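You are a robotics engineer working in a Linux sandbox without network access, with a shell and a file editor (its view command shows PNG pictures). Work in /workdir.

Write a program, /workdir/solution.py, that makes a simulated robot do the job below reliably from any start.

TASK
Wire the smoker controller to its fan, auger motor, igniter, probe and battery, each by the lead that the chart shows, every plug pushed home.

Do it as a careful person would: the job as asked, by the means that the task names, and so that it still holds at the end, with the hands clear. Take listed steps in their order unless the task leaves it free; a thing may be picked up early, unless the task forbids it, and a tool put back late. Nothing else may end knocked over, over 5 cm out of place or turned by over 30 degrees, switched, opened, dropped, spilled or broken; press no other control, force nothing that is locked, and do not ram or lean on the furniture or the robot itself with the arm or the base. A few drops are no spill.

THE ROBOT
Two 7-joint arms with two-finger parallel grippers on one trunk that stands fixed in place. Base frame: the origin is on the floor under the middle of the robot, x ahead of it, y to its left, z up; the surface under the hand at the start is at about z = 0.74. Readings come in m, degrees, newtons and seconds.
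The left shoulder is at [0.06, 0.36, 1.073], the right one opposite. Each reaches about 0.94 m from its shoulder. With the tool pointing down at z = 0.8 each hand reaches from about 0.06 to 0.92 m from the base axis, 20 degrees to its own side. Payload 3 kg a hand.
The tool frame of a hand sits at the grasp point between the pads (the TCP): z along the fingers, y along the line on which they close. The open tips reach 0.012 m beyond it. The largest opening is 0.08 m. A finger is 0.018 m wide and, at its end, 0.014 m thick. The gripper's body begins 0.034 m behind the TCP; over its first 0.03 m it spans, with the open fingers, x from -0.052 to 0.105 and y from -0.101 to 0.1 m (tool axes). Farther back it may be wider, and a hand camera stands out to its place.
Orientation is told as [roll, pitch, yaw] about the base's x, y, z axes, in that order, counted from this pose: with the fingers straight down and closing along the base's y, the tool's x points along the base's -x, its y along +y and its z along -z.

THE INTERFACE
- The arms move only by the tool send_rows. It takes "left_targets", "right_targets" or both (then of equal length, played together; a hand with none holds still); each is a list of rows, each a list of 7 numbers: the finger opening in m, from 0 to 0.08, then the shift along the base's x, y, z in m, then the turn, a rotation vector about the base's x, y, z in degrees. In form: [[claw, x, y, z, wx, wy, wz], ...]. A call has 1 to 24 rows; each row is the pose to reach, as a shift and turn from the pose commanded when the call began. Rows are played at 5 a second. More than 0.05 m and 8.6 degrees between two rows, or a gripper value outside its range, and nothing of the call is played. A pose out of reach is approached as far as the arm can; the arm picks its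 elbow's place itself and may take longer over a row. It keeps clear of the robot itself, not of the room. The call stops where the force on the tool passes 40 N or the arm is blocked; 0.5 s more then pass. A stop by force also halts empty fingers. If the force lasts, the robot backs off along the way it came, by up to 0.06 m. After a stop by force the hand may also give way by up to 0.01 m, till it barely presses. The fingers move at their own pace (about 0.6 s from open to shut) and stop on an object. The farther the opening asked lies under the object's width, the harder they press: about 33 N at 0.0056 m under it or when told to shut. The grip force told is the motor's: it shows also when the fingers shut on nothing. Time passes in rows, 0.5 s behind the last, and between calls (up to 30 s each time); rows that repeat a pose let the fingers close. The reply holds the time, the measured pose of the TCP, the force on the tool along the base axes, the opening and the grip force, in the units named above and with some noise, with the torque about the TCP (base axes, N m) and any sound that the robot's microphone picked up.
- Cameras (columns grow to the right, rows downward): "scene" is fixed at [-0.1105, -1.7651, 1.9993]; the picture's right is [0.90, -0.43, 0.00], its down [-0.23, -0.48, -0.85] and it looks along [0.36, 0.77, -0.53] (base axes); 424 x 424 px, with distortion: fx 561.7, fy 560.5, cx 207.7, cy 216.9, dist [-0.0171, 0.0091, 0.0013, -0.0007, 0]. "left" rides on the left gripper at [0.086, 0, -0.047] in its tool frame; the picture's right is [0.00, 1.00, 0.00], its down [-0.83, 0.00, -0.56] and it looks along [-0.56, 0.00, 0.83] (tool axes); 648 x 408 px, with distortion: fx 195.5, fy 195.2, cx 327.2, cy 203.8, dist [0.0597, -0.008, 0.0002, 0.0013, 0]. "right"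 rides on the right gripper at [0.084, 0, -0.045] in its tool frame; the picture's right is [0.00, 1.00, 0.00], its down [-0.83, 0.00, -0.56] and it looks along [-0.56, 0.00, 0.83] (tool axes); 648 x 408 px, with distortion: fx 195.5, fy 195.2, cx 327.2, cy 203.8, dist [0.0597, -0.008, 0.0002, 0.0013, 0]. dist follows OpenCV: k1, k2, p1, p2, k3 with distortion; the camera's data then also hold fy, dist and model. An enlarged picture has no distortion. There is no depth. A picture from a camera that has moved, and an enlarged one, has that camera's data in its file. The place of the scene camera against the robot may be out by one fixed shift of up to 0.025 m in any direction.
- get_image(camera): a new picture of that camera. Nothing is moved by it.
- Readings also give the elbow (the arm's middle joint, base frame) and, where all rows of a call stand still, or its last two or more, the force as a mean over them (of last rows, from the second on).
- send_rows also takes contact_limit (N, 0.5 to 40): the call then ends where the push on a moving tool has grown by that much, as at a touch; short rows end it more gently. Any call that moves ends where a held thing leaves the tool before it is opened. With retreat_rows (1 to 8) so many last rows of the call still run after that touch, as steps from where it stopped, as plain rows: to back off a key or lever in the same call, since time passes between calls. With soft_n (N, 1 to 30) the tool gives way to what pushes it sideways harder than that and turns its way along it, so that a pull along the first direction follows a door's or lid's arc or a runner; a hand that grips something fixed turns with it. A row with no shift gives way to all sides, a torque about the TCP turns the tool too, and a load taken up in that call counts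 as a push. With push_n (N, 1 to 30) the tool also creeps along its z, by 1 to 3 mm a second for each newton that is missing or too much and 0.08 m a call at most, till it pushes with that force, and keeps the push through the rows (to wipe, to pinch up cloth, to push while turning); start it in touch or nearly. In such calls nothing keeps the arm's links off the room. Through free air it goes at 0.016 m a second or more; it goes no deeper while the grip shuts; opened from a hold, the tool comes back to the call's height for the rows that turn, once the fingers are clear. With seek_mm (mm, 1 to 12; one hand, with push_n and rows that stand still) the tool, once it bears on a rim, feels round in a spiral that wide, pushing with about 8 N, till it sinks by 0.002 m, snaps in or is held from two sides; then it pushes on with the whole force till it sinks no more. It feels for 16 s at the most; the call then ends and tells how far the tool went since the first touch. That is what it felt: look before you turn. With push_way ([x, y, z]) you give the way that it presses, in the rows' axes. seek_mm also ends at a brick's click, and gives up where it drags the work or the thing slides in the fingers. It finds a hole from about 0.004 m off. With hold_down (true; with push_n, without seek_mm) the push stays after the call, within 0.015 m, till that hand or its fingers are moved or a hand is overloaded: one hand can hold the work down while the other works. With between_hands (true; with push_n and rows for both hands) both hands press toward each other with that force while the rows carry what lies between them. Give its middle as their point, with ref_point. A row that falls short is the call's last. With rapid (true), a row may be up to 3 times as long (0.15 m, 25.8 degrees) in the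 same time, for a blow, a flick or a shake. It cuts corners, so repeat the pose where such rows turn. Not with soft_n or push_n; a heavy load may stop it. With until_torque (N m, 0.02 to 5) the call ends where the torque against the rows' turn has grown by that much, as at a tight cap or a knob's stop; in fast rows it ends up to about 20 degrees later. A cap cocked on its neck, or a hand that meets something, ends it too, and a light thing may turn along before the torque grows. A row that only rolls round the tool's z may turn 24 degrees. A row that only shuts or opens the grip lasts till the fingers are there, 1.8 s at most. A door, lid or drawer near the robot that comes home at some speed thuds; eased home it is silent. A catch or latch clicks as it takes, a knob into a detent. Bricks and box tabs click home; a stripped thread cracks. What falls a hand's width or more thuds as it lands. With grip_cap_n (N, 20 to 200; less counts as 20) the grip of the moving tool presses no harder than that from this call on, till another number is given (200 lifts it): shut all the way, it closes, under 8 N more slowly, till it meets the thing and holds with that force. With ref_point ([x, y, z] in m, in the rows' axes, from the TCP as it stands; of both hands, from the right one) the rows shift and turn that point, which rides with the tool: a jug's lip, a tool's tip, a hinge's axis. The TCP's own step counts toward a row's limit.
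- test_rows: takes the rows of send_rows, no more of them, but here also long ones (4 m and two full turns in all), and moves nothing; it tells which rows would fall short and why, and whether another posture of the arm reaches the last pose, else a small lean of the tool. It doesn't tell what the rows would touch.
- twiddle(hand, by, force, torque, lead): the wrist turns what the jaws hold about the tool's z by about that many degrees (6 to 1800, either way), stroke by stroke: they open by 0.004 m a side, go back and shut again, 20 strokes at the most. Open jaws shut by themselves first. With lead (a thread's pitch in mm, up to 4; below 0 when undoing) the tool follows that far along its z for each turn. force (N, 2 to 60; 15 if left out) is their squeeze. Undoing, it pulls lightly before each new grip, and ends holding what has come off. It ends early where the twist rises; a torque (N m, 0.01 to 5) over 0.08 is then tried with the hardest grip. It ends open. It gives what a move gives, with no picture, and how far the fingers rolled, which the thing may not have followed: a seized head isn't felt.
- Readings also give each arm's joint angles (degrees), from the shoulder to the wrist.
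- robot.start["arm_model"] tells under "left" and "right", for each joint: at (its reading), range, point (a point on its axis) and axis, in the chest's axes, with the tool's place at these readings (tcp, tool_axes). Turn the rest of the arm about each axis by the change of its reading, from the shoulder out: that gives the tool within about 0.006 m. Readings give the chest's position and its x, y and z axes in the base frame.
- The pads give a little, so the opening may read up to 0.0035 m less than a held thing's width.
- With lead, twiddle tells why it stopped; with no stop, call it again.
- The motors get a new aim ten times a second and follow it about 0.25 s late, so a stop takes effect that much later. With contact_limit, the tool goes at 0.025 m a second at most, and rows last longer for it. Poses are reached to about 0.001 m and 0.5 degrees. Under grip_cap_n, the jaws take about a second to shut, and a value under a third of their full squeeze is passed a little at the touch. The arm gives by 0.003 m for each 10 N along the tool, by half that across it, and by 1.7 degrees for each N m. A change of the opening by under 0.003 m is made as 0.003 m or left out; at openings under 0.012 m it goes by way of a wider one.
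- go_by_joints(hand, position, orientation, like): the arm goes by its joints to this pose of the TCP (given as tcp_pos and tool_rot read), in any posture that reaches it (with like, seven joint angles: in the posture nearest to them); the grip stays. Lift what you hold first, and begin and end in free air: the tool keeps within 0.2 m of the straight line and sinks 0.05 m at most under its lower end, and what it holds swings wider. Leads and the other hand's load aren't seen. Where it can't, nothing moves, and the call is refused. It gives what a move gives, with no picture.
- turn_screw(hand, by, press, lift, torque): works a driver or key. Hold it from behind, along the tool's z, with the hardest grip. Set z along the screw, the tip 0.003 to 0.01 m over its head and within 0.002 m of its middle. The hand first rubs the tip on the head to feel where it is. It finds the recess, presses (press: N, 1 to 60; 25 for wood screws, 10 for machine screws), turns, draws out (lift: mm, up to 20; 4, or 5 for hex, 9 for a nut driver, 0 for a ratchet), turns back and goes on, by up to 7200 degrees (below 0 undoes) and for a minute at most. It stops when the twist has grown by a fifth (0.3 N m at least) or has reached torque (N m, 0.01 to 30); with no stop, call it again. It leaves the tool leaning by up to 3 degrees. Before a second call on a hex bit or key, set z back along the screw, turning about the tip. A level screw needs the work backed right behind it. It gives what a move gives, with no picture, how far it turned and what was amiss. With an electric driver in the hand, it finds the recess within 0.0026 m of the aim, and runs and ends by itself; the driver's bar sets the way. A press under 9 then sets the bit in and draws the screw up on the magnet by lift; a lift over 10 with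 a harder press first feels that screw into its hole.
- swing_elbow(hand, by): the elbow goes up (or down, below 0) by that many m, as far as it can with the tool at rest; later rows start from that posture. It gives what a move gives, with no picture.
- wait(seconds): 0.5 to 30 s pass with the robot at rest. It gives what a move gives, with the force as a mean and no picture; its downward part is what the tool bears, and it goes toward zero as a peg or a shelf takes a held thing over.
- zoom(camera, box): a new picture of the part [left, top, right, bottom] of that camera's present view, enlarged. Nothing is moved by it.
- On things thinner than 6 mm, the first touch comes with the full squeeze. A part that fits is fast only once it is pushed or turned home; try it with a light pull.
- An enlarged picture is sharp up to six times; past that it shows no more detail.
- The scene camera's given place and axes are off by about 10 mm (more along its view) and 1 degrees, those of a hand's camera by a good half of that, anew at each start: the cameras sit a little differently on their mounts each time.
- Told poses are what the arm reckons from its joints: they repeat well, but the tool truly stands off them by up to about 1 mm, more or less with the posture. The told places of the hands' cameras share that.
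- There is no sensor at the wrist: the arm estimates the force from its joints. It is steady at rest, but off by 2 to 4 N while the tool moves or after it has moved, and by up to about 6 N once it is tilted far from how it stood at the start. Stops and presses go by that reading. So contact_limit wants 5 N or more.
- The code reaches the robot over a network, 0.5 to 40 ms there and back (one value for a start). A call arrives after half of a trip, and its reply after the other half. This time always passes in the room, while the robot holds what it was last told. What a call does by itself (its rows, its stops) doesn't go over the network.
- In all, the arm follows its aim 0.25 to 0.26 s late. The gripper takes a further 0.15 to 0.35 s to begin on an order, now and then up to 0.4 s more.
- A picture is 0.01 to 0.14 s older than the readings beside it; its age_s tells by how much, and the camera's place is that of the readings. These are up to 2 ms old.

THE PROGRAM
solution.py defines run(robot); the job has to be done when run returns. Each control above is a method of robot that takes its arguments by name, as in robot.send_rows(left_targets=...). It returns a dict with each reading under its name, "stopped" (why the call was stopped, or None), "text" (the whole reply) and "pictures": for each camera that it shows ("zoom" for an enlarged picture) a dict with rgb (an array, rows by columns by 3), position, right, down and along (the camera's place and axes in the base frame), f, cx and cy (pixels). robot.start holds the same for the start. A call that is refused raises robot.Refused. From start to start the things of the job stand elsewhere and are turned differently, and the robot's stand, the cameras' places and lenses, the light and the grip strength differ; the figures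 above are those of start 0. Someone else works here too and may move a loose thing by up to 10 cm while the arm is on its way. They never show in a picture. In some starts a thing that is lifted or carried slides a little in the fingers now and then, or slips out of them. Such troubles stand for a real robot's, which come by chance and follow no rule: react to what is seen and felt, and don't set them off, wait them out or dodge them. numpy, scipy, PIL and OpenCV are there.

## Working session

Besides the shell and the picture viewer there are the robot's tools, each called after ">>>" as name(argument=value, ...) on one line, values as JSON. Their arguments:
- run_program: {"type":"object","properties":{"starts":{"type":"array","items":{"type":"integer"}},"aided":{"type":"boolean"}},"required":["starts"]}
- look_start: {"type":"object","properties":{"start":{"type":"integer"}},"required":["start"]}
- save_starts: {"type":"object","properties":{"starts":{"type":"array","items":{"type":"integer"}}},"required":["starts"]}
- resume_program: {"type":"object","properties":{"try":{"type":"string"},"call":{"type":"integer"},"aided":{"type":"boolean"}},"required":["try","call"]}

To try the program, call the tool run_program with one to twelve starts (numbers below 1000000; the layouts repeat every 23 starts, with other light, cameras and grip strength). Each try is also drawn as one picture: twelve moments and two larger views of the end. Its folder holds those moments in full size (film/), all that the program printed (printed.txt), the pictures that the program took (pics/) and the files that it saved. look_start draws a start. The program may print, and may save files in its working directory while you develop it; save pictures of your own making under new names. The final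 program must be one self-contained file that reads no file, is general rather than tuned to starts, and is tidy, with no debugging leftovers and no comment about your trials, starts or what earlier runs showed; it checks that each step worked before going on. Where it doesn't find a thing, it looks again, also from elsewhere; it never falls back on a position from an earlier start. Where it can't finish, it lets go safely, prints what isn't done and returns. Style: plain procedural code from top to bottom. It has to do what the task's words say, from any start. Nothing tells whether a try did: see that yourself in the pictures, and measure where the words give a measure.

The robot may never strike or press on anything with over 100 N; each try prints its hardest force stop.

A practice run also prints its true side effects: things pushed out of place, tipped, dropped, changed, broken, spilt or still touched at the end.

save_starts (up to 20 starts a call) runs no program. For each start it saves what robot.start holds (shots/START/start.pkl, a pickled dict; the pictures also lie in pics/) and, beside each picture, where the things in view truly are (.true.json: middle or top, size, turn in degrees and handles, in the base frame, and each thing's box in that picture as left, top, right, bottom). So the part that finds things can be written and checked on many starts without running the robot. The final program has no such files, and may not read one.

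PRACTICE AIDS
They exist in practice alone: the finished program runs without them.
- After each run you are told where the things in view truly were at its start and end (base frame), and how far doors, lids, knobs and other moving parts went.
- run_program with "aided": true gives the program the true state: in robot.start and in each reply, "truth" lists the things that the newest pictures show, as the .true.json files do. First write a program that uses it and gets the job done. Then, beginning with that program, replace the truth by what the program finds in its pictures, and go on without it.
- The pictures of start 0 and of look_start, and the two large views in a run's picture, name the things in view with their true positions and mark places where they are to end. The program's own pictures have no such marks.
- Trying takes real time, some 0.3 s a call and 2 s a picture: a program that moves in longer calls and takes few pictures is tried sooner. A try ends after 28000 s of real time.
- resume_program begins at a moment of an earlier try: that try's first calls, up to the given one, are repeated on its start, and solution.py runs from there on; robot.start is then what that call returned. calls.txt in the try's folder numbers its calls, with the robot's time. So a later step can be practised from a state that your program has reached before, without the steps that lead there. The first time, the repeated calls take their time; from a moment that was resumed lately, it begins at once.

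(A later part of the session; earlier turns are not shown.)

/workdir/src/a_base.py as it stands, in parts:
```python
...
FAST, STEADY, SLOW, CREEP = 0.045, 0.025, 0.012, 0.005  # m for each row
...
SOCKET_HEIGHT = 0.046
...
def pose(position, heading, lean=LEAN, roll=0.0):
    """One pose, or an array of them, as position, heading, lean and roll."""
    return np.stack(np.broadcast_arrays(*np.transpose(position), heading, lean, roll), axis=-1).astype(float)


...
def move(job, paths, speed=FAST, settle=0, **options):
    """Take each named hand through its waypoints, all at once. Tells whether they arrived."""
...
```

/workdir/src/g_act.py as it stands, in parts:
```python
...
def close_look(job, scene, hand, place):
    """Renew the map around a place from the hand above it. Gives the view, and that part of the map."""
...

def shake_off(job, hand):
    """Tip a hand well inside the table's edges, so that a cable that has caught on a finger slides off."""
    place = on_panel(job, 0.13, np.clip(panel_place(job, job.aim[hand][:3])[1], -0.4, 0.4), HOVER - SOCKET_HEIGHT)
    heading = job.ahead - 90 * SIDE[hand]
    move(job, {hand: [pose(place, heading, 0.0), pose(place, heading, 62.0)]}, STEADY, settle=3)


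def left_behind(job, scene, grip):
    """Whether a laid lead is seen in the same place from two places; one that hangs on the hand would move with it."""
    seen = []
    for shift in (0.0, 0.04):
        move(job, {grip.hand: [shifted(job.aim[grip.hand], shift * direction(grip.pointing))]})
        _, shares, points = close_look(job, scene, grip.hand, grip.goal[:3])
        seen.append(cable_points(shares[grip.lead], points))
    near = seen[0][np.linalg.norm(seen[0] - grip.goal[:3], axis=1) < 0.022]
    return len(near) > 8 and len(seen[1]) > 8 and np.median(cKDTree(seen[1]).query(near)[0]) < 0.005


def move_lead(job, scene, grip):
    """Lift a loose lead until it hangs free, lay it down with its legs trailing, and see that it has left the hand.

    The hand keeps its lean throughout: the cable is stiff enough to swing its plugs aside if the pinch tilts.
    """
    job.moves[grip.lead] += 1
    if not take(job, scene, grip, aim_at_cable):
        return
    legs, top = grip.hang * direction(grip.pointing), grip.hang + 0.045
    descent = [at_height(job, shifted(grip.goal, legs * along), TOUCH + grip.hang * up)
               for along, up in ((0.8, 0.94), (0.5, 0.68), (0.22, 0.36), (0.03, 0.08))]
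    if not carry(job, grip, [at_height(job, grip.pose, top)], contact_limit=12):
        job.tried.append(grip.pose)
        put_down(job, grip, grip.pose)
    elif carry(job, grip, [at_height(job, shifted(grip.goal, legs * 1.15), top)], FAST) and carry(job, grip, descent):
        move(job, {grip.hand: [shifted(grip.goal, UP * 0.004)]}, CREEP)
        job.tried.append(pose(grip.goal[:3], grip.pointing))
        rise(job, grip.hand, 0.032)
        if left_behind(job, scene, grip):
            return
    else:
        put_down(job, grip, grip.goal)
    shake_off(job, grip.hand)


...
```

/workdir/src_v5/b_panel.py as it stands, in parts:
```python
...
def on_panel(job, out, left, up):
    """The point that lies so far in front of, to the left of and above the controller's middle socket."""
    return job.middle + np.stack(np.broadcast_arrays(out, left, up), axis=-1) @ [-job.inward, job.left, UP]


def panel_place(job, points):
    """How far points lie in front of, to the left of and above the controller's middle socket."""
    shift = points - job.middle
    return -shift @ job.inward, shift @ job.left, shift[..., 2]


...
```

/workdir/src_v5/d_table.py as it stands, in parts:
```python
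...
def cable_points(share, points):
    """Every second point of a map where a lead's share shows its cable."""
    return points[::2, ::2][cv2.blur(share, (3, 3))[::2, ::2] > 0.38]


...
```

View /workdir/tmp/m.png

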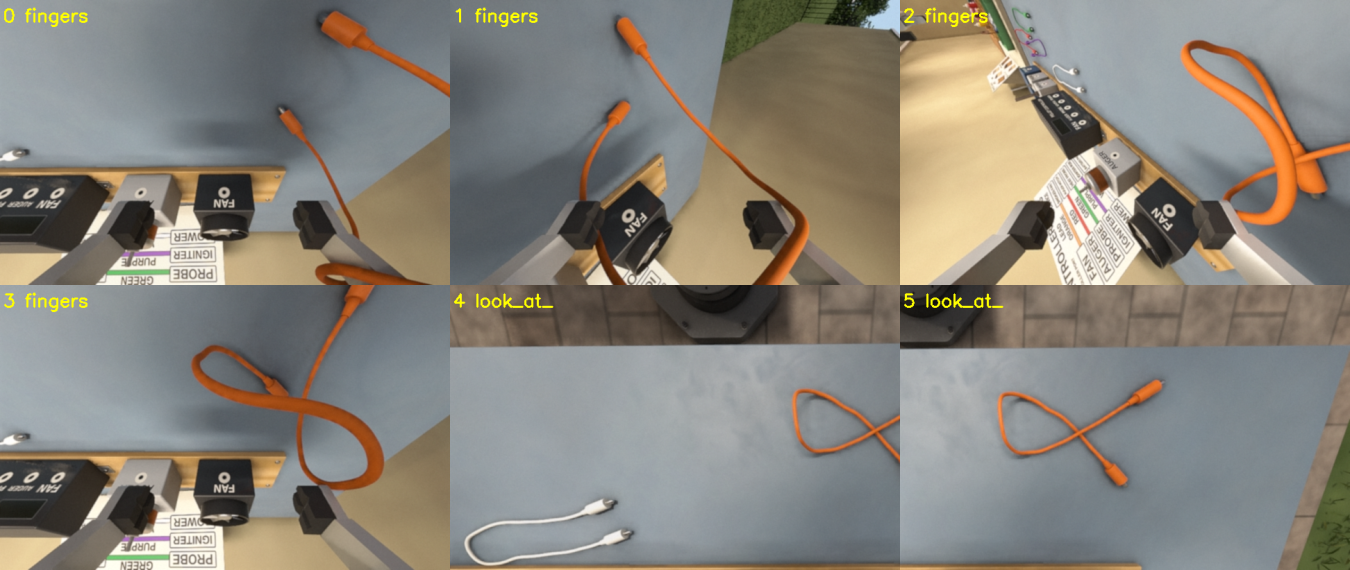

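```bash
cd /workdir && python3 - <<'EOF'
s=open('src/g_act.py').read()
i=s.index('def shake_off('); j=s.index('def move_lead(')
s=s[:i]+'''def shake_off(job, hand):
    """Roll the open hand both ways, well inside the table's edges, so that a cable caught on a finger falls off."""
    place = on_panel(job, 0.13, np.clip(panel_place(job, job.aim[hand][:3])[1], -0.35, 0.35), 0.16 - SOCKET_HEIGHT)
    job.opening[hand] = 0.08
    for roll in (0, 50, -50, 0):
        move(job, {hand: [pose(place, job.ahead, 10, roll)]}, STEADY, settle=3)


def left_behind(job, scene, grip):
    """Whether a lead is seen where it was laid. One that still hangs on a finger looks thicker, or is not there."""
    _, shares, points = close_look(job, scene, grip.hand, grip.goal[:3])
    near = np.linalg.norm(cable_points(shares[grip.lead], points) - grip.goal[:3], axis=1) < 0.022
    return near.sum() > 8 and (ndimage.distance_transform_edt(shares[grip.lead] > 0.5) > 3.3).sum() < 100


'''+s[j:]
open('src/g_act.py','w').write(s)
EOF
dev/mk.sh && python3 dev/dry.py 021_start149 "[0,1,2]" && rm -rf src_v6 && cp -r src src_v6
```

```text
built
0 o [2, 2, 2, 2, 2] d8.07  lift g r (0.184 +0.167 h-29) -> (0.158 -0.465 h90) hand -19 c0.50  2.6s
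1 o [2, 2, 2, 2, 2] d8.07  lift r r (0.066 +0.093 h17) -> (0.083 -0.544 h90) hand -4 c1.57  2.1s
2 o [2, 2, 2, 2, 2] d8.11  lift o l (0.154 +0.014 h-10) -> (0.173 +0.476 h-90) hand -3 c0.36  2.5s
```

>>> run_program(starts=[161,162,163,164,167,170,171,174,176,177,182,183])

```text
start 161: the program ran to its end; ended at 2392 s after 1201 calls; force stops 2, the hardest at 54 N; side effects: none; picture: runs/030_start161/film.png
truly, at the start (base frame, m): orange lead middle [0.634, -0.281, 0.745]; orange plug middle [0.575, -0.388, 0.746], turned 162.0 degrees; orange plug middle [0.616, -0.395, 0.746], turned 156.0 degrees; red lead middle [0.538, 0.132, 0.743]; red plug middle [0.575, 0.245, 0.746], turned -29.0 degrees; red plug middle [0.615, 0.226, 0.747], turned -45.0 degrees; purple lead middle [0.686, -0.377, 0.744]; purple plug middle [0.69, -0.493, 0.746], turned 11.0 degrees; purple plug middle [0.733, -0.491, 0.746], turned 14.0 degrees; green lead middle [0.632, 0.239, 0.742]; green plug middle [0.667, 0.354, 0.746], turned 14.0 degrees; green plug middle [0.706, 0.334, 0.746], turned 57.0 degrees; white lead middle [0.747, -0.172, 0.742]; white plug middle [0.714, -0.057, 0.746], turned 59.0 degrees; white plug middle [0.757, -0.053, 0.746], turned 26.0 degrees
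truly, at the end (base frame, m): orange lead middle [0.692, 0.173, 0.774]; orange plug middle [0.776, 0.035, 0.786], turned -75.0 degrees; orange plug middle [0.777, 0.295, 0.786], turned 99.0 degrees; red lead middle [0.67, 0.085, 0.768]; red plug middle [0.777, -0.008, 0.786], turned -90.0 degrees; red plug middle [0.776, 0.165, 0.786], turned -92.0 degrees; purple lead middle [0.666, -0.166, 0.761]; purple plug middle [0.777, -0.24, 0.786], turned -98.0 degrees; purple plug middle [0.777, -0.092, 0.786], turned -110.0 degrees; green lead middle [0.685, -0.187, 0.768]; green plug middle [0.777, -0.05, 0.786], turned -85.0 degrees; green plug middle [0.776, -0.325, 0.785], turned 65.0 degrees; white lead middle [0.69, -0.277, 0.77]; white plug middle [0.777, -0.134, 0.786], turned 80.0 degrees; white plug middle [0.777, -0.422, 0.786], turned -68.0 degrees; wiring chart middle [1.07, -0.134, 0.873], turned -86.0 degrees
All five leads are plugged in at both ends.

start 162: the program ran to its end; ended at 1793 s after 932 calls; force stops 0; side effects: none; picture: runs/030_start162/film.png
truly, at the start (base frame, m): orange lead middle [0.552, -0.032, 0.742]; orange plug middle [0.571, -0.15, 0.746], turned -166.0 degrees; orange plug middle [0.613, -0.135, 0.746], turned -167.0 degrees; red lead middle [0.618, 0.187, 0.742]; red plug middle [0.588, 0.303, 0.746], turned 173.0 degrees; red plug middle [0.632, 0.306, 0.746], turned 25.0 degrees; purple lead middle [0.708, -0.198, 0.742]; purple plug middle [0.653, -0.305, 0.746], turned 60.0 degrees; purple plug middle [0.695, -0.317, 0.746], turned 156.0 degrees; green lead middle [0.691, 0.342, 0.742]; green plug middle [0.661, 0.457, 0.746], turned 57.0 degrees; green plug middle [0.704, 0.46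, 0.746], turned 24.0 degrees; white lead middle [0.692, -0.002, 0.742]; white plug middle [0.667, 0.115, 0.746], turned 54.0 degrees; white plug middle [0.711, 0.117, 0.746], turned 30.0 degrees
truly, at the end (base frame, m): orange lead middle [0.684, 0.317, 0.762]; orange plug middle [0.776, 0.184, 0.786], turned 88.0 degrees; orange plug middle [0.777, 0.445, 0.786], turned 95.0 degrees; red lead middle [0.669, 0.227, 0.762]; red plug middle [0.777, 0.315, 0.786], turned 89.0 degrees; red plug middle [0.777, 0.142, 0.786], turned -88.0 degrees; purple lead middle [0.666, -0.018, 0.762]; purple plug middle [0.776, -0.091, 0.786], turned -68.0 degrees; purple plug middle [0.776, 0.058, 0.786], turned -135.0 degrees; green lead middle [0.685, -0.035, 0.768]; green plug middle [0.777, 0.1, 0.786], turned 88.0 degrees; green plug middle [0.776, -0.175, 0.785], turned 77.0 degrees; white lead middle [0.69, -0.128, 0.768]; white plug middle [0.777, 0.016, 0.786], turned -85.0 degrees; white plug middle [0.777, -0.272, 0.786], turned -79.0 degrees; wiring chart middle [1.096, -0.002, 0.873], turned -93.0 degrees
All five leads are plugged in at both ends.

start 163: the program ran to its end; ended at 1250 s after 647 calls; force stops 0; side effects: none; picture: runs/030_start163/film.png
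truly, at the start (base frame, m): orange lead middle [0.697, -0.02, 0.744]; orange plug middle [0.615, -0.11, 0.746], turned 151.0 degrees; orange plug middle [0.655, -0.129, 0.747], turned 148.0 degrees; red lead middle [0.65, 0.189, 0.742]; red plug middle [0.591, 0.291, 0.746], turned -164.0 degrees; red plug middle [0.631, 0.309, 0.746], turned 45.0 degrees; purple lead middle [0.642, -0.114, 0.746]; purple plug middle [0.662, -0.229, 0.746], turned -162.0 degrees; purple plug middle [0.704, -0.214, 0.746], turned -165.0 degrees; green lead middle [0.658, 0.366, 0.742]; green plug middle [0.634, 0.485, 0.746], turned 15.0 degrees; green plug middle [0.678, 0.483, 0.746], turned 17.0 degrees; white lead middle [0.724, -0.003, 0.743]; white plug middle [0.697, 0.105, 0.747], turned -23.0 degrees; white plug middle [0.769, 0.12, 0.746], turned 119.0 degrees
truly, at the end (base frame, m): orange lead middle [0.683, 0.314, 0.765]; orange plug middle [0.777, 0.184, 0.786], turned -104.0 degrees; orange plug middle [0.777, 0.445, 0.786], turned 88.0 degrees; red lead middle [0.668, 0.233, 0.764]; red plug middle [0.777, 0.315, 0.786], turned -88.0 degrees; red plug middle [0.777, 0.142, 0.786], turned 50.0 degrees; purple lead middle [0.666, -0.018, 0.763]; purple plug middle [0.777, -0.09, 0.786], turned -92.0 degrees; purple plug middle [0.777, 0.058, 0.786], turned -108.0 degrees; green lead middle [0.685, -0.04, 0.77]; green plug middle [0.777, 0.1, 0.786], turned -89.0 degrees; green plug middle [0.776, -0.175, 0.785], turned -88.0 degrees; white lead middle [0.688, -0.129, 0.771]; white plug middle [0.776, 0.015, 0.787], turned -104.0 degrees; white plug middle [0.777, -0.272, 0.786], turned 85.0 degrees; wiring chart middle [1.064, 0.0, 0.873], turned -95.0 degrees
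All five leads are plugged in at both ends.

start 164: the program ran to its end; ended at 776 s after 444 calls; force stops 1, the hardest at 40 N; side effects: none; picture: runs/030_start164/film.png
truly, at the start (base frame, m): orange lead middle [0.673, -0.029, 0.743]; orange plug middle [0.627, -0.141, 0.746], turned 170.0 degrees; orange plug middle [0.666, -0.146, 0.746], turned 164.0 degrees; red lead middle [0.596, 0.18, 0.742]; red plug middle [0.584, 0.299, 0.746], turned 148.0 degrees; red plug middle [0.628, 0.296, 0.746], turned 63.0 degrees; purple lead middle [0.734, -0.156, 0.743]; purple plug middle [0.709, -0.235, 0.746], turned 114.0 degrees; purple plug middle [0.745, -0.26, 0.746], turned 138.0 degrees; green lead middle [0.727, 0.254, 0.742]; green plug middle [0.691, 0.368, 0.746], turned 61.0 degrees; green plug middle [0.735, 0.373, 0.746], turned 27.0 degrees; white lead middle [0.707, -0.015, 0.745]; white plug middle [0.622, 0.066, 0.747], turned -130.0 degrees; white plug middle [0.675, 0.107, 0.747], turned -138.0 degrees
truly, at the end (base frame, m): orange lead middle [0.684, 0.314, 0.768]; orange plug middle [0.777, 0.445, 0.786], turned -89.0 degrees; orange plug middle [0.776, 0.184, 0.786], turned -106.0 degrees; red lead middle [0.668, 0.227, 0.762]; red plug middle [0.777, 0.315, 0.786], turned -98.0 degrees; red plug middle [0.777, 0.142, 0.786], turned -88.0 degrees; purple lead middle [0.688, 0.016, 0.763]; purple plug middle [0.777, 0.058, 0.786], turned -83.0 degrees; purple plug middle [0.777, -0.09, 0.786], turned 74.0 degrees; green lead middle [0.686, -0.037, 0.764]; green plug middle [0.776, 0.1, 0.785], turned 40.0 degrees; green plug middle [0.777, -0.175, 0.786], turned -71.0 degrees; white lead middle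 [0.69, -0.126, 0.766]; white plug middle [0.777, 0.016, 0.786], turned -88.0 degrees; white plug middle [0.777, -0.272, 0.785], turned 79.0 degrees; wiring chart middle [1.065, 0.173, 0.873], turned -87.0 degrees
All five leads are plugged in at both ends.

start 167: the program ran to its end; ended at 720 s after 423 calls; force stops 1, the hardest at 43 N; side effects: none; picture: runs/030_start167/film.png
truly, at the start (base frame, m): orange lead middle [0.579, -0.037, 0.742]; orange plug middle [0.578, -0.157, 0.746], turned 87.0 degrees; orange plug middle [0.621, -0.149, 0.746], turned -177.0 degrees; red lead middle [0.555, 0.254, 0.742]; red plug middle [0.578, 0.372, 0.746], turned -9.0 degrees; red plug middle [0.619, 0.356, 0.746], turned -5.0 degrees; purple lead middle [0.699, -0.179, 0.742]; purple plug middle [0.695, -0.299, 0.746], turned 85.0 degrees; purple plug middle [0.738, -0.292, 0.746], turned -179.0 degrees; green lead middle [0.679, 0.403, 0.742]; green plug middle [0.622, 0.509, 0.746], turned 71.0 degrees; green plug middle [0.664, 0.522, 0.746], turned 38.0 degrees; white lead middle [0.676, 0.111, 0.742]; white plug middle [0.652, 0.228, 0.746], turned 54.0 degrees; white plug middle [0.696, 0.229, 0.746], turned 21.0 degrees
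truly, at the end (base frame, m): orange lead middle [0.684, 0.364, 0.762]; orange plug middle [0.777, 0.234, 0.786], turned 92.0 degrees; orange plug middle [0.777, 0.495, 0.786], turned 92.0 degrees; red lead middle [0.668, 0.278, 0.764]; red plug middle [0.777, 0.365, 0.786], turned -87.0 degrees; red plug middle [0.777, 0.192, 0.786], turned -83.0 degrees; purple lead middle [0.666, 0.034, 0.761]; purple plug middle [0.777, -0.04, 0.786], turned -94.0 degrees; purple plug middle [0.777, 0.108, 0.786], turned 172.0 degrees; green lead middle [0.688, 0.011, 0.766]; green plug middle [0.777, 0.15, 0.786], turned 86.0 degrees; green plug middle [0.777, -0.125, 0.786], turned -88.0 degrees; white lead middle [0.689, -0.078, 0.77]; white plug middle [0.777, 0.066, 0.786], turned -68.0 degrees; white plug middle [0.776, -0.222, 0.787], turned -107.0 degrees; wiring chart middle [1.07, 0.063, 0.873], turned -96.0 degrees
All five leads are plugged in at both ends.

start 170: the program ran to its end; ended at 1380 s after 751 calls; force stops 1, the hardest at 46 N; side effects: none; picture: runs/030_start170/film.png
truly, at the start (base frame, m): orange lead middle [0.714, -0.053, 0.743]; orange plug middle [0.626, -0.133, 0.747], turned -100.0 degrees; orange plug middle [0.66, -0.16, 0.746], turned 133.0 degrees; red lead middle [0.657, 0.225, 0.743]; red plug middle [0.6, 0.328, 0.747], turned -13.0 degrees; red plug middle [0.642, 0.342, 0.746], turned 39.0 degrees; purple lead middle [0.62, -0.141, 0.742]; purple plug middle [0.586, -0.256, 0.746], turned 56.0 degrees; purple plug middle [0.63, -0.261, 0.746], turned 161.0 degrees; green lead middle [0.6, 0.362, 0.742]; green plug middle [0.608, 0.482, 0.746], turned 38.0 degrees; green plug middle [0.65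, 0.471, 0.746], turned 51.0 degrees; white lead middle [0.753, 0.034, 0.747]; white plug middle [0.697, 0.133, 0.747], turned 123.0 degrees; white plug middle [0.735, 0.155, 0.746], turned 30.0 degrees
truly, at the end (base frame, m): orange lead middle [0.683, 0.315, 0.764]; orange plug middle [0.777, 0.184, 0.786], turned -93.0 degrees; orange plug middle [0.777, 0.445, 0.786], turned 175.0 degrees; red lead middle [0.669, 0.227, 0.762]; red plug middle [0.777, 0.315, 0.786], turned -86.0 degrees; red plug middle [0.777, 0.142, 0.786], turned -88.0 degrees; purple lead middle [0.666, -0.016, 0.761]; purple plug middle [0.777, -0.09, 0.786], turned -95.0 degrees; purple plug middle [0.777, 0.058, 0.786], turned 111.0 degrees; green lead middle [0.684, -0.036, 0.767]; green plug middle [0.776, 0.099, 0.786], turned -82.0 degrees; green plug middle [0.777, -0.174, 0.786], turned 65.0 degrees; white lead middle [0.69, -0.13, 0.771]; white plug middle [0.777, -0.272, 0.786], turned -97.0 degrees; white plug middle [0.777, 0.016, 0.786], turned 92.0 degrees; wiring chart middle [1.082, 0.167, 0.873], turned -93.0 degrees
All five leads are plugged in at both ends.

start 171: the program ran to its end; ended at 902 s after 568 calls; force stops 0; side effects: none; picture: runs/030_start171/film.png
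truly, at the start (base frame, m): orange lead middle [0.536, -0.008, 0.741]; orange plug middle [0.57, -0.123, 0.746], turned -153.0 degrees; orange plug middle [0.609, -0.103, 0.746], turned -153.0 degrees; red lead middle [0.583, 0.343, 0.742]; red plug middle [0.619, 0.458, 0.746], turned 139.0 degrees; red plug middle [0.658, 0.437, 0.746], turned 0.0 degrees; purple lead middle [0.632, -0.175, 0.742]; purple plug middle [0.571, -0.281, 0.746], turned 25.0 degrees; purple plug middle [0.613, -0.291, 0.746], turned 161.0 degrees; green lead middle [0.745, 0.381, 0.742]; green plug middle [0.717, 0.497, 0.746], turned 57.0 degrees; green plug middle [0.761, 0.5, 0.746], turned 23.0 degrees; white lead middle [0.65, -0.013, 0.742]; white plug middle [0.671, 0.105, 0.746], turned 30.0 degrees; white plug middle [0.712, 0.089, 0.746], turned 52.0 degrees
truly, at the end (base frame, m): orange lead middle [0.685, 0.317, 0.761]; orange plug middle [0.777, 0.184, 0.786], turned 102.0 degrees; orange plug middle [0.777, 0.445, 0.786], turned 91.0 degrees; red lead middle [0.668, 0.227, 0.763]; red plug middle [0.777, 0.315, 0.786], turned -88.0 degrees; red plug middle [0.777, 0.142, 0.786], turned -89.0 degrees; purple lead middle [0.666, -0.01, 0.762]; purple plug middle [0.777, -0.09, 0.786], turned -92.0 degrees; purple plug middle [0.777, 0.058, 0.786], turned -148.0 degrees; green lead middle [0.692, -0.038, 0.769]; green plug middle [0.777, 0.1, 0.786], turned 89.0 degrees; green plug middle [0.777, -0.175, 0.785], turned 88.0 degrees; white lead middle [0.693, -0.13, 0.771]; white plug middle [0.777, 0.016, 0.786], turned 89.0 degrees; white plug middle [0.777, -0.272, 0.786], turned -90.0 degrees; wiring chart middle [1.04, 0.053, 0.873], turned -93.0 degrees
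All five leads are plugged in at both ends.

start 174: the program ran to its end; ended at 1074 s after 606 calls; force stops 0; side effects: none; picture: runs/030_start174/film.png
truly, at the start (base frame, m): orange lead middle [0.616, -0.054, 0.742]; orange plug middle [0.554, -0.131, 0.746], turned 64.0 degrees; orange plug middle [0.597, -0.14, 0.746], turned 163.0 degrees; red lead middle [0.617, 0.136, 0.742]; red plug middle [0.628, 0.256, 0.746], turned 137.0 degrees; red plug middle [0.67, 0.244, 0.746], turned 52.0 degrees; purple lead middle [0.641, -0.181, 0.743]; purple plug middle [0.651, -0.303, 0.746], turned -174.0 degrees; purple plug middle [0.692, -0.287, 0.746], turned -164.0 degrees; green lead middle [0.743, 0.258, 0.742]; green plug middle [0.701, 0.37, 0.746], turned 64.0 degrees; green plug middle [0.744, 0.378, 0.746], turned 30.0 degrees; white lead middle [0.66, -0.095, 0.744]; white plug middle [0.628, 0.021, 0.747], turned -71.0 degrees; white plug middle [0.668, 0.003, 0.747], turned 173.0 degrees
truly, at the end (base frame, m): orange lead middle [0.692, 0.268, 0.757]; orange plug middle [0.776, 0.134, 0.786], turned -129.0 degrees; orange plug middle [0.777, 0.395, 0.786], turned 94.0 degrees; red lead middle [0.669, 0.178, 0.763]; red plug middle [0.777, 0.265, 0.786], turned 90.0 degrees; red plug middle [0.777, 0.092, 0.786], turned 83.0 degrees; purple lead middle [0.669, -0.048, 0.762]; purple plug middle [0.777, -0.14, 0.786], turned -97.0 degrees; purple plug middle [0.777, 0.008, 0.786], turned 142.0 degrees; green lead middle [0.685, -0.087, 0.767]; green plug middle [0.777, 0.049, 0.786], turned 97.0 degrees; green plug middle [0.777, -0.225, 0.786], turned -89.0 degrees; white lead middle [0.693, -0.183, 0.767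]; white plug middle [0.777, -0.034, 0.786], turned 59.0 degrees; white plug middle [0.777, -0.322, 0.786], turned 77.0 degrees; wiring chart middle [1.072, -0.029, 0.873], turned -96.0 degrees
All five leads are plugged in at both ends.

start 176: the program ran to its end; ended at 1596 s after 853 calls; force stops 0; side effects: none; picture: runs/030_start176/film.png
truly, at the start (base frame, m): orange lead middle [0.678, -0.188, 0.742]; orange plug middle [0.678, -0.309, 0.746], turned 21.0 degrees; orange plug middle [0.72, -0.299, 0.746], turned 169.0 degrees; red lead middle [0.575, 0.148, 0.744]; red plug middle [0.557, 0.27, 0.746], turned 11.0 degrees; red plug middle [0.591, 0.262, 0.747], turned -9.0 degrees; purple lead middle [0.626, -0.33, 0.742]; purple plug middle [0.662, -0.444, 0.746], turned 96.0 degrees; purple plug middle [0.701, -0.423, 0.746], turned -161.0 degrees; green lead middle [0.622, 0.231, 0.742]; green plug middle [0.663, 0.344, 0.746], turned -18.0 degrees; green plug middle [0.7, 0.319, 0.746], turned 138.0 degrees; white lead middle [0.696, -0.039, 0.742]; white plug middle [0.652, 0.073, 0.746], turned 30.0 degrees; white plug middle [0.696, 0.08, 0.746], turned 44.0 degrees
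truly, at the end (base frame, m): orange lead middle [0.682, 0.216, 0.764]; orange plug middle [0.777, 0.084, 0.786], turned -93.0 degrees; orange plug middle [0.776, 0.344, 0.786], turned 97.0 degrees; red lead middle [0.674, 0.119, 0.772]; red plug middle [0.777, 0.215, 0.786], turned 90.0 degrees; red plug middle [0.777, 0.042, 0.786], turned 90.0 degrees; purple lead middle [0.666, -0.116, 0.761]; purple plug middle [0.777, -0.19, 0.786], turned -101.0 degrees; purple plug middle [0.776, -0.042, 0.786], turned 176.0 degrees; green lead middle [0.684, -0.137, 0.767]; green plug middle [0.776, -0.001, 0.786], turned -83.0 degrees; green plug middle [0.776, -0.274, 0.786], turned -86.0 degrees; white lead middle [0.688, -0.229, 0.769]; white plug middle [0.776, -0.085, 0.786], turned -87.0 degrees; white plug middle [0.777, -0.372, 0.786], turned -79.0 degrees; wiring chart middle [1.062, -0.107, 0.873], turned -89.0 degrees
All five leads are plugged in at both ends.

start 177: the program ran to its end; ended at 1473 s after 759 calls; force stops 1, the hardest at 54 N; side effects: none; picture: runs/030_start177/film.png
truly, at the start (base frame, m): orange lead middle [0.683, -0.079, 0.744]; orange plug middle [0.602, -0.161, 0.746], turned 150.0 degrees; orange plug middle [0.638, -0.195, 0.747], turned 162.0 degrees; red lead middle [0.668, 0.212, 0.742]; red plug middle [0.627, 0.325, 0.746], turned 168.0 degrees; red plug middle [0.671, 0.332, 0.746], turned 24.0 degrees; purple lead middle [0.693, -0.266, 0.744]; purple plug middle [0.677, -0.382, 0.746], turned 179.0 degrees; purple plug middle [0.719, -0.384, 0.746], turned -176.0 degrees; green lead middle [0.695, 0.343, 0.742]; green plug middle [0.686, 0.465, 0.746], turned 11.0 degrees; green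 plug middle [0.724, 0.443, 0.746], turned -20.0 degrees; white lead middle [0.664, -0.106, 0.747]; white plug middle [0.634, 0.01, 0.746], turned 14.0 degrees; white plug middle [0.694, 0.003, 0.746], turned -21.0 degrees
truly, at the end (base frame, m): orange lead middle [0.682, 0.264, 0.765]; orange plug middle [0.777, 0.134, 0.786], turned -93.0 degrees; orange plug middle [0.776, 0.395, 0.786], turned 89.0 degrees; red lead middle [0.668, 0.178, 0.762]; red plug middle [0.777, 0.265, 0.786], turned -86.0 degrees; red plug middle [0.777, 0.092, 0.786], turned -85.0 degrees; purple lead middle [0.665, -0.064, 0.761]; purple plug middle [0.776, -0.14, 0.786], turned -98.0 degrees; purple plug middle [0.776, 0.008, 0.786], turned 101.0 degrees; green lead middle [0.686, -0.085, 0.772]; green plug middle [0.776, -0.225, 0.786], turned 87.0 degrees; green plug middle [0.777, 0.05, 0.785], turned -93.0 degrees; white lead middle [0.688, -0.179, 0.775]; white plug middle [0.777, -0.322, 0.786], turned 95.0 degrees; white plug middle [0.777, -0.034, 0.785], turned -94.0 degrees
All five leads are plugged in at both ends.

start 182: the program ran to its end; ended at 2619 s after 1356 calls; force stops 1, the hardest at 40 N; side effects: none; picture: runs/030_start182/film.png
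truly, at the start (base frame, m): orange lead middle [0.698, -0.197, 0.744]; orange plug middle [0.637, -0.3, 0.746], turned 157.0 degrees; orange plug middle [0.681, -0.316, 0.746], turned 162.0 degrees; red lead middle [0.558, 0.153, 0.742]; red plug middle [0.584, 0.27, 0.746], turned 129.0 degrees; red plug middle [0.624, 0.253, 0.746], turned -7.0 degrees; purple lead middle [0.7, -0.278, 0.744]; purple plug middle [0.67, -0.389, 0.746], turned -3.0 degrees; purple plug middle [0.713, -0.397, 0.746], turned -9.0 degrees; green lead middle [0.744, 0.234, 0.742]; green plug middle [0.684, 0.328, 0.746], turned 140.0 degrees; green plug middle [0.72, 0.354, 0.746], turned 98.0 degrees; white lead middle [0.737, -0.08, 0.742]; white plug middle [0.689, 0.03, 0.746], turned 111.0 degrees; white plug middle [0.732, 0.039, 0.746], turned 145.0 degrees
truly, at the end (base frame, m): orange lead middle [0.682, 0.215, 0.763]; orange plug middle [0.776, 0.085, 0.785], turned -104.0 degrees; orange plug middle [0.777, 0.345, 0.786], turned 125.0 degrees; red lead middle [0.668, 0.131, 0.762]; red plug middle [0.777, 0.215, 0.786], turned -83.0 degrees; red plug middle [0.777, 0.042, 0.786], turned -78.0 degrees; purple lead middle [0.667, -0.125, 0.761]; purple plug middle [0.777, -0.19, 0.786], turned 161.0 degrees; purple plug middle [0.777, -0.042, 0.786], turned 116.0 degrees; green lead middle [0.611, 0.178, 0.757]; green plug middle [0.596, 0.076, 0.749], turned 12.0 degrees; green plug middle [0.597, 0.104, 0.746], turned 40.0 degrees; white lead middle [0.627, -0.468, 0.743]; white plug middle [0.604, -0.351, 0.747], turned 176.0 degrees; white plug middle [0.645, -0.351, 0.747], turned 19.0 degrees
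Not done: PROBE, POWER (the PROBE lead could not be plugged in).

start 183: the program ran to its end; ended at 865 s after 439 calls; force stops 0; side effects: none; picture: runs/030_start183/film.png
truly, at the start (base frame, m): orange lead middle [0.608, -0.11, 0.744]; orange plug middle [0.574, -0.226, 0.746], turned 176.0 degrees; orange plug middle [0.646, -0.229, 0.746], turned -176.0 degrees; red lead middle [0.718, 0.162, 0.742]; red plug middle [0.677, 0.275, 0.746], turned 178.0 degrees; red plug middle [0.72, 0.282, 0.746], turned 33.0 degrees; purple lead middle [0.653, -0.199, 0.742]; purple plug middle [0.65, -0.319, 0.746], turned 16.0 degrees; purple plug middle [0.693, -0.312, 0.746], turned 164.0 degrees; green lead middle [0.619, 0.238, 0.742]; green plug middle [0.592, 0.355, 0.746], turned 56.0 degrees; green plug middle [0.636, 0.357, 0.746], turned 22.0 degrees; white lead middle [0.717, -0.08, 0.742]; white plug middle [0.707, 0.039, 0.746], turned 60.0 degrees; white plug middle [0.75, 0.034, 0.746], turned 27.0 degrees
truly, at the end (base frame, m): orange lead middle [0.683, 0.261, 0.763]; orange plug middle [0.776, 0.133, 0.786], turned 85.0 degrees; orange plug middle [0.777, 0.395, 0.786], turned 97.0 degrees; red lead middle [0.669, 0.18, 0.765]; red plug middle [0.777, 0.265, 0.786], turned -89.0 degrees; red plug middle [0.777, 0.092, 0.786], turned -89.0 degrees; purple lead middle [0.665, -0.065, 0.762]; purple plug middle [0.776, -0.14, 0.785], turned -115.0 degrees; purple plug middle [0.777, 0.008, 0.786], turned -170.0 degrees; green lead middle [0.647, -0.293, 0.754]; green plug middle [0.543, -0.195, 0.747], turned -177.0 degrees; green plug middle [0.777, -0.225, 0.787], turned -101.0 degrees; white lead middle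 [0.631, 0.453, 0.743]; white plug middle [0.611, 0.571, 0.747], turned 160.0 degrees; white plug middle [0.659, 0.57, 0.747], turned 12.0 degrees
Not done: PROBE, POWER (30.603666965534067 is not a number from 1 to 30).
```

```bash
cd /workdir; python3 dev/slack.py 030; python3 dev/land.py 030; for s in 182; do echo "== $s"; python3 dev/brief.py 030_start$s | cut -c1-200; done
```

```text
min [127. 172. 184. 193. 198. 201. 205. 210.] max [161. 191. 196. 200. 203. 206. 209. 213.]
-9 -0.3 19 [189, 193, 195, 196, 197, 198, 198, 198, 199, 199, 199, 199, 200, 201, 202, 202, 202, 206, 209] gap 53
-0.3 -0.1 26 [156, 175, 177, 180, 183, 186, 186, 191, 191, 191, 192, 193, 195, 195, 196, 196, 198, 199, 199, 199, 200, 203, 203, 204, 207, 210] gap 53
-0.1 0.1 18 [148, 176, 190, 190, 192, 194, 198, 198, 199, 199, 200, 202, 202, 202, 203, 203, 203, 205] gap 45
0.1 0.3 19 [127, 148, 191, 192, 194, 194, 195, 195, 196, 196, 198, 198, 199, 199, 201, 201, 202, 205, 208] gap 53
0.3 9 16 [149, 185, 193, 196, 199, 199, 199, 200, 200, 200, 201, 201, 201, 202, 202, 204] gap 47
dist 0 0.19 [28, 53, 54, 58, 63, 65, 70, 110]
dist 0.19 0.196 [36, 37, 52, 54, 55, 56, 74, 74, 78]
dist 0.196 0.2 [26, 36, 39, 44, 44, 46, 47, 47, 48, 51, 53, 53, 53, 54, 57, 59, 61, 63, 65, 66, 67, 73, 76, 80]
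dist 0.2 0.203 [25, 31, 37, 37, 38, 39, 39, 40, 40, 41, 43, 47, 47, 47, 48, 48, 49, 49, 50, 51, 52, 53, 53, 54, 54, 55, 57, 57, 58, 59, 60, 61]
dist 0.203 0.3 [22, 23, 30, 35, 37, 38, 39, 43, 44, 45, 45, 46, 47, 48, 48, 48, 49, 49, 49, 50, 52, 55, 60, 61, 63]
centre 93 unseen 1 shift [-24. -19.  -6.   3.  10.  22.  42.] gap [22. 29. 43. 49. 56. 68. 78.] outer [25. 33. 49. 70.]
off 25 unseen 5 shift [-25. -18. -11.  11.  21.  27.  28.] gap [ 34.  35.  43.  52.  62. 124. 154.] outer [35. 42. 58. 69.]
== 182

0 #43 o: | make r L s=0.22 c0.26
1 #61 o: | make g L s=0.20 c4.67
2 #79 o: dinf | adva o L s=0.23 c1.47
3 #97 o: d0.66 | wire o L body c0.66 ->5 v49 p17(1.9)! p22(2.0)
4 #117 o: d0.00 | wire o L body c0.00 ->0 v55 p17(3.3)! p22(3.4)
5 #137 r: | make w R s=0.22 c0.61
6 #155 r: d3.57 | adva r R s=0.23 c1.48 w=0.0034 z=0.4
7 #173 r: d0.07 | wire r L body c0.07 ->1 v73 p17(2.8)! p22(2.9)
8 #193 r: d0.07 | wire r L body c0.07 ->6 v79 p17(1.2)! p22(2.3)
9 #213 p: | make g R s=0.22 c1.77 w=0.0026 z=3.0
10 #231 p: dinf | adva p R s=0.23 c0.37
11 #249 p: d0.07 | wire p R body c0.07 ->3 v97 p17(1.3 -1.6 -1.2) p-7(-19.2) S9(1.1 -1.9 -1.1) 8s p17(1.3 -1.8 -1.1) p-7(-11.8 -2.0 -1.5)
12 #276 p: d0.99 | wire p L body c0.99 ->3 v103 p17(3.9)! p22(4.0)
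13 #296 p: d0.01 | wire p R body c0.01 ->7 v109 p17(-3.6) p-7(-24.1) S9(-0.1 -3.0 1.6) 12s p17(0.5 -2.7 1.7) p-7(-18.0 -3.1 1.2)
14 #323 p: d0.97 | wire p R body c0.97 !!#327 stopped in row 7 (right hand): the force on the tool changed by as much as was asked; the  move failed touch_down {'right': array([-0., -0., 2., 0., -0., 
15 #350 p: d1.80 | wire p R body c1.80 ->7 v121 p17(0.7 -1.7 -0.8) p-7(-17.6) S9(0.4 -1.5 -4.6) 18s p17(0.4 -1.4 -4.5) p-7(-18.2 0.8 -2.9)
16 #377 p: d0.97 | wire p R body c0.97 -> None
17 #386 p: d2.17
18 #391 p: d2.77 UNPLUG 3 #391 w=0.0117 z=39.7 !!#396 ['heard: pop'] CHECK [0, 1, 5, 6] t700
19 #411 p: d1.28 | adva p R s=0.22 c0.93
20 #430 p: d0.07 | wire p R body c0.07 ->7 v150 p17(-2.5 -1.7 -0.7) p-7(-19.6) S9(-2.7 -1.9 2.1) 9s p17(-2.2 -1.7 2.0) p-7(-21.5 -1.6 1.4)
21 #457 p: d0.94 | wire p R body c0.94 ->7 v156 p17(-2.8 -1.8 -0.4) p-7(-20.8) S9(-2.8 -2.9 2.2) 18s p17(-1.8 -3.1 2.3) p-7(-3.9 -3.8 4.7) p22(2.8 -3.0 2.4)! p22(3.0 -3.0 2.1) move failed rise {'right
22 #483 p: d0.07 | wire p R body c0.07 ->3 v162 p17(-5.3) p-7(-28.5) S9(0.1 -2.1 3.4) 18s p17(0.4 -2.0 4.2) p-7(-16.1 -6.2 8.1)
23 #510 p: d0.37 | wire p R body c0.37 ->3 v168 p17(3.5)! p22(3.5)
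24 #530 g: dinf | adva g R s=0.23 c1.21
25 #548 g: d0.09 | wire g R body c0.09 ->8 v180 p17(0.7 -2.0 0.6)! p22(1.5 -2.0 0.7)
26 #568 g: d0.00 | wire g R body c0.00 ->2 v186 p17(-4.9) p-7(-29.4) S9(-1.5 -2.7 3.8) 11s p17(-0.6 -2.0 3.7) p-7(-20.3 -3.0 3.4)
27 #595 g: d0.39 | wire g L body c0.39 ->2 v192 p17(-2.6) p-7(-21.8) S9(-3.2 2.8 -1.9) 8s p17(-2.3 2.2 -2.1) p-7(-18.0 2.8 -1.8) !!#617 ['heard: thud']
28 #622 g: dinf
29 #627 g: dinf UNPLUG 8 #627 w=0.0114 z=40.2 !!#632 ['heard: pop'] CHECK [0, 1, 3, 5, 6, 7] t1150
30 #647 g: !!#651 stopped in row 2 (right hand): the force on the tool changed by as much as was asked; the  move failed rake {'right': array([26., -1., 1., -0., -0., -0.])} RAKE green True (0.064 -0.
31 #658 g: !!#662 40N move failed rake {'right': array([-10., 0., 1., -0., 0., -0.])} RAKE green True (0.074 -0.256 h0) #658
32 #669 g: RAKE green False #669 d2.95 | adva g R s=0.16 c2.22 SHAKE r #682 v219
33 #691 g: d0.28 | wire g L body c0.28 ->2 v224 p17(-2.6) p-7(-23.2) S9(-2.4 2.3 1.3) 11s p17(-1.4) p-7(-20.9 2.2 0.7)
34 #718 g: d0.30 | wire g R body c0.30 ->2 v230 p17(0.6) p-7(-24.9) S9(3.1 -2.2 1.0) 7s p17(4.1 -2.1 1.1) p-7(-16.7 -2.4 1.2)
35 #745 g: d1.11 | wire g L body c1.11 ->2 v236 p17(-3.0) p-7(-20.6) S9(-2.8) 15s p17(-2.2 0.4 -1.8) p-7(-22.7)
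36 #772 g: d2.34 | wire g R body c2.34 -> None
37 #781 g: d2.86 | adva g R s=0.07 c3.94
38 #801 g: d9.27 | adva g R s=0.19 c2.26
39 #819 g: dinf | adva g L s=0.19 c2.65
40 #837 g: dinf | adva g L s=0.12 c3.22
41 #856 g: d3.47 | wire g R body c3.47 w=0.0120 z=1.7 ->2 v271 p17(0.3) p-7(-24.5) S9(3.4) 12s p17(4.4) p-7(-16.6)
42 #883 g: d4.67 | adva g R s=0.18 c3.10 -> None
43 #892 g: d4.68 | wire g L body c4.68 ->2 v282 p17(-1.4) p-7(-21.0) S9(-2.6 2.3 -0.6) 8s p17(0.7 1.8 -0.5) p-7(-9.0 2.1 -1.1)
44 #919 g: d5.23 | adva g R s=0.19 c4.79 -> None
45 #928 g: d5.26 | wire g L body c5.26 ->2 v293 p17(-0.2) p-7(-18.2) S9(-0.5) 13s p17(0.5) p-7(-16.6)
46 #955 g: dinf | adva g R s=0.11 c4.08 Ur
47 #976 g: d5.22 | wire g R body c5.22 ->2 v305 p17(2.7) p-7(-16.9) S9(1.9) 10s p17(2.8) p-7(-18.0)
48 #1003 g: d6.85 | adva g R s=0.18 c2.51 -> None
49 #1012 g: d7.77 | adva g R s=0.19 c2.92 -> None
50 #1021 g: d6.85 | wire g R body c6.85 w=0.0117 z=3.9 ->2 v321 p17(-1.7) p-7(-25.7) S9(-0.6) 18s p17(-0.5 0.6 1.8) p-7(-25.0 -0.0 4.8)
51 #1048 g: d6.87 | wire g R body c6.87 w=0.0120 z=3.0 ->2 v327 p17(0.5) p-7(-25.5) S9(1.1 0.0 1.8) 18s p17(1.7) p-7(-24.3 -1.8 2.4)
52 #1075 g: d7.01 | adva g L s=0.10 c3.86
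53 #1094 g: d7.18 | wire g L body c7.18 ->2 v339 p17(-3.7 -0.4 -1.8) p-7(-27.0) S9(-3.6 -2.8 1.0) 18s p17(-3.6 -3.1 0.8) p-7(-25.2 -3.5 1.9)
54 #1121 g: dinf | adva g L s=0.16 c3.40
55 #1139 g: d7.27 | wire g R body c7.27 ->2 v351 p17(1.8) p-7(-24.0) S9(2.0 -1.6 2.4) 18s p17(2.0 -1.6 2.4) p-7(-24.2 -3.0 2.4)
56 #1166 g: d6.11 | wire g L body c6.11 ->2 v357 p17(0.1) p-7(-16.2) S9(-0.3) 9s p17(0.8 0.8 -1.7) p-7(-12.6 0.9 -2.0)
57 #1193 g: d6.91 | wire g R body c6.91 ->2 v363 p17(-5.3) p-7(-32.6) S9(-0.5) 18s p17(-0.3) p-7(-19.5 -3.2 0.7)
58 #1220 g: d4.17 | wire g L body c4.17 ->2 v369 p17(-0.5) p-7(-21.5) S9(-0.6 1.3 -3.1) 18s p17(-0.4 1.2 -3.0) p-7(-15.7 3.5 -0.8)
59 #1247 g: d7.37 | wire g L body c7.37 ->2 v375 p17(-0.3) p-7(-18.9) S9(-0.3 1.2 -2.6) 18s p17(-0.2 1.0 -2.6) p-7(-16.4 2.3 -0.4)
60 #1274 g: d8.49 | adva g L s=0.18 c3.27 w=0.0026 z=2.4
61 #1292 g: d5.10 | wire g R body c5.10 ->2 v387 p17(-1.0) p-7(-27.3) S9(1.9) 14s p17(2.0) p-7(-20.5) !!#1312 stopped in row 5 (right hand): the force on the tool changed by as much as was asked; the 
62 #1319 g: dinf | adva g R s=0.08 c4.32 w=0.0023 z=2.4 SHAKE r #1333 v394 !!#1336 ['right hand out of reach, approached as far as the arm can: row 11 (row 11: the arm is st move failed shake_off {'ri
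63 #1342 g: d10.00 | adva g L s=0.12 c3.83 Not done: PROBE, POWER (the PROBE lead could not be plugged in).
```

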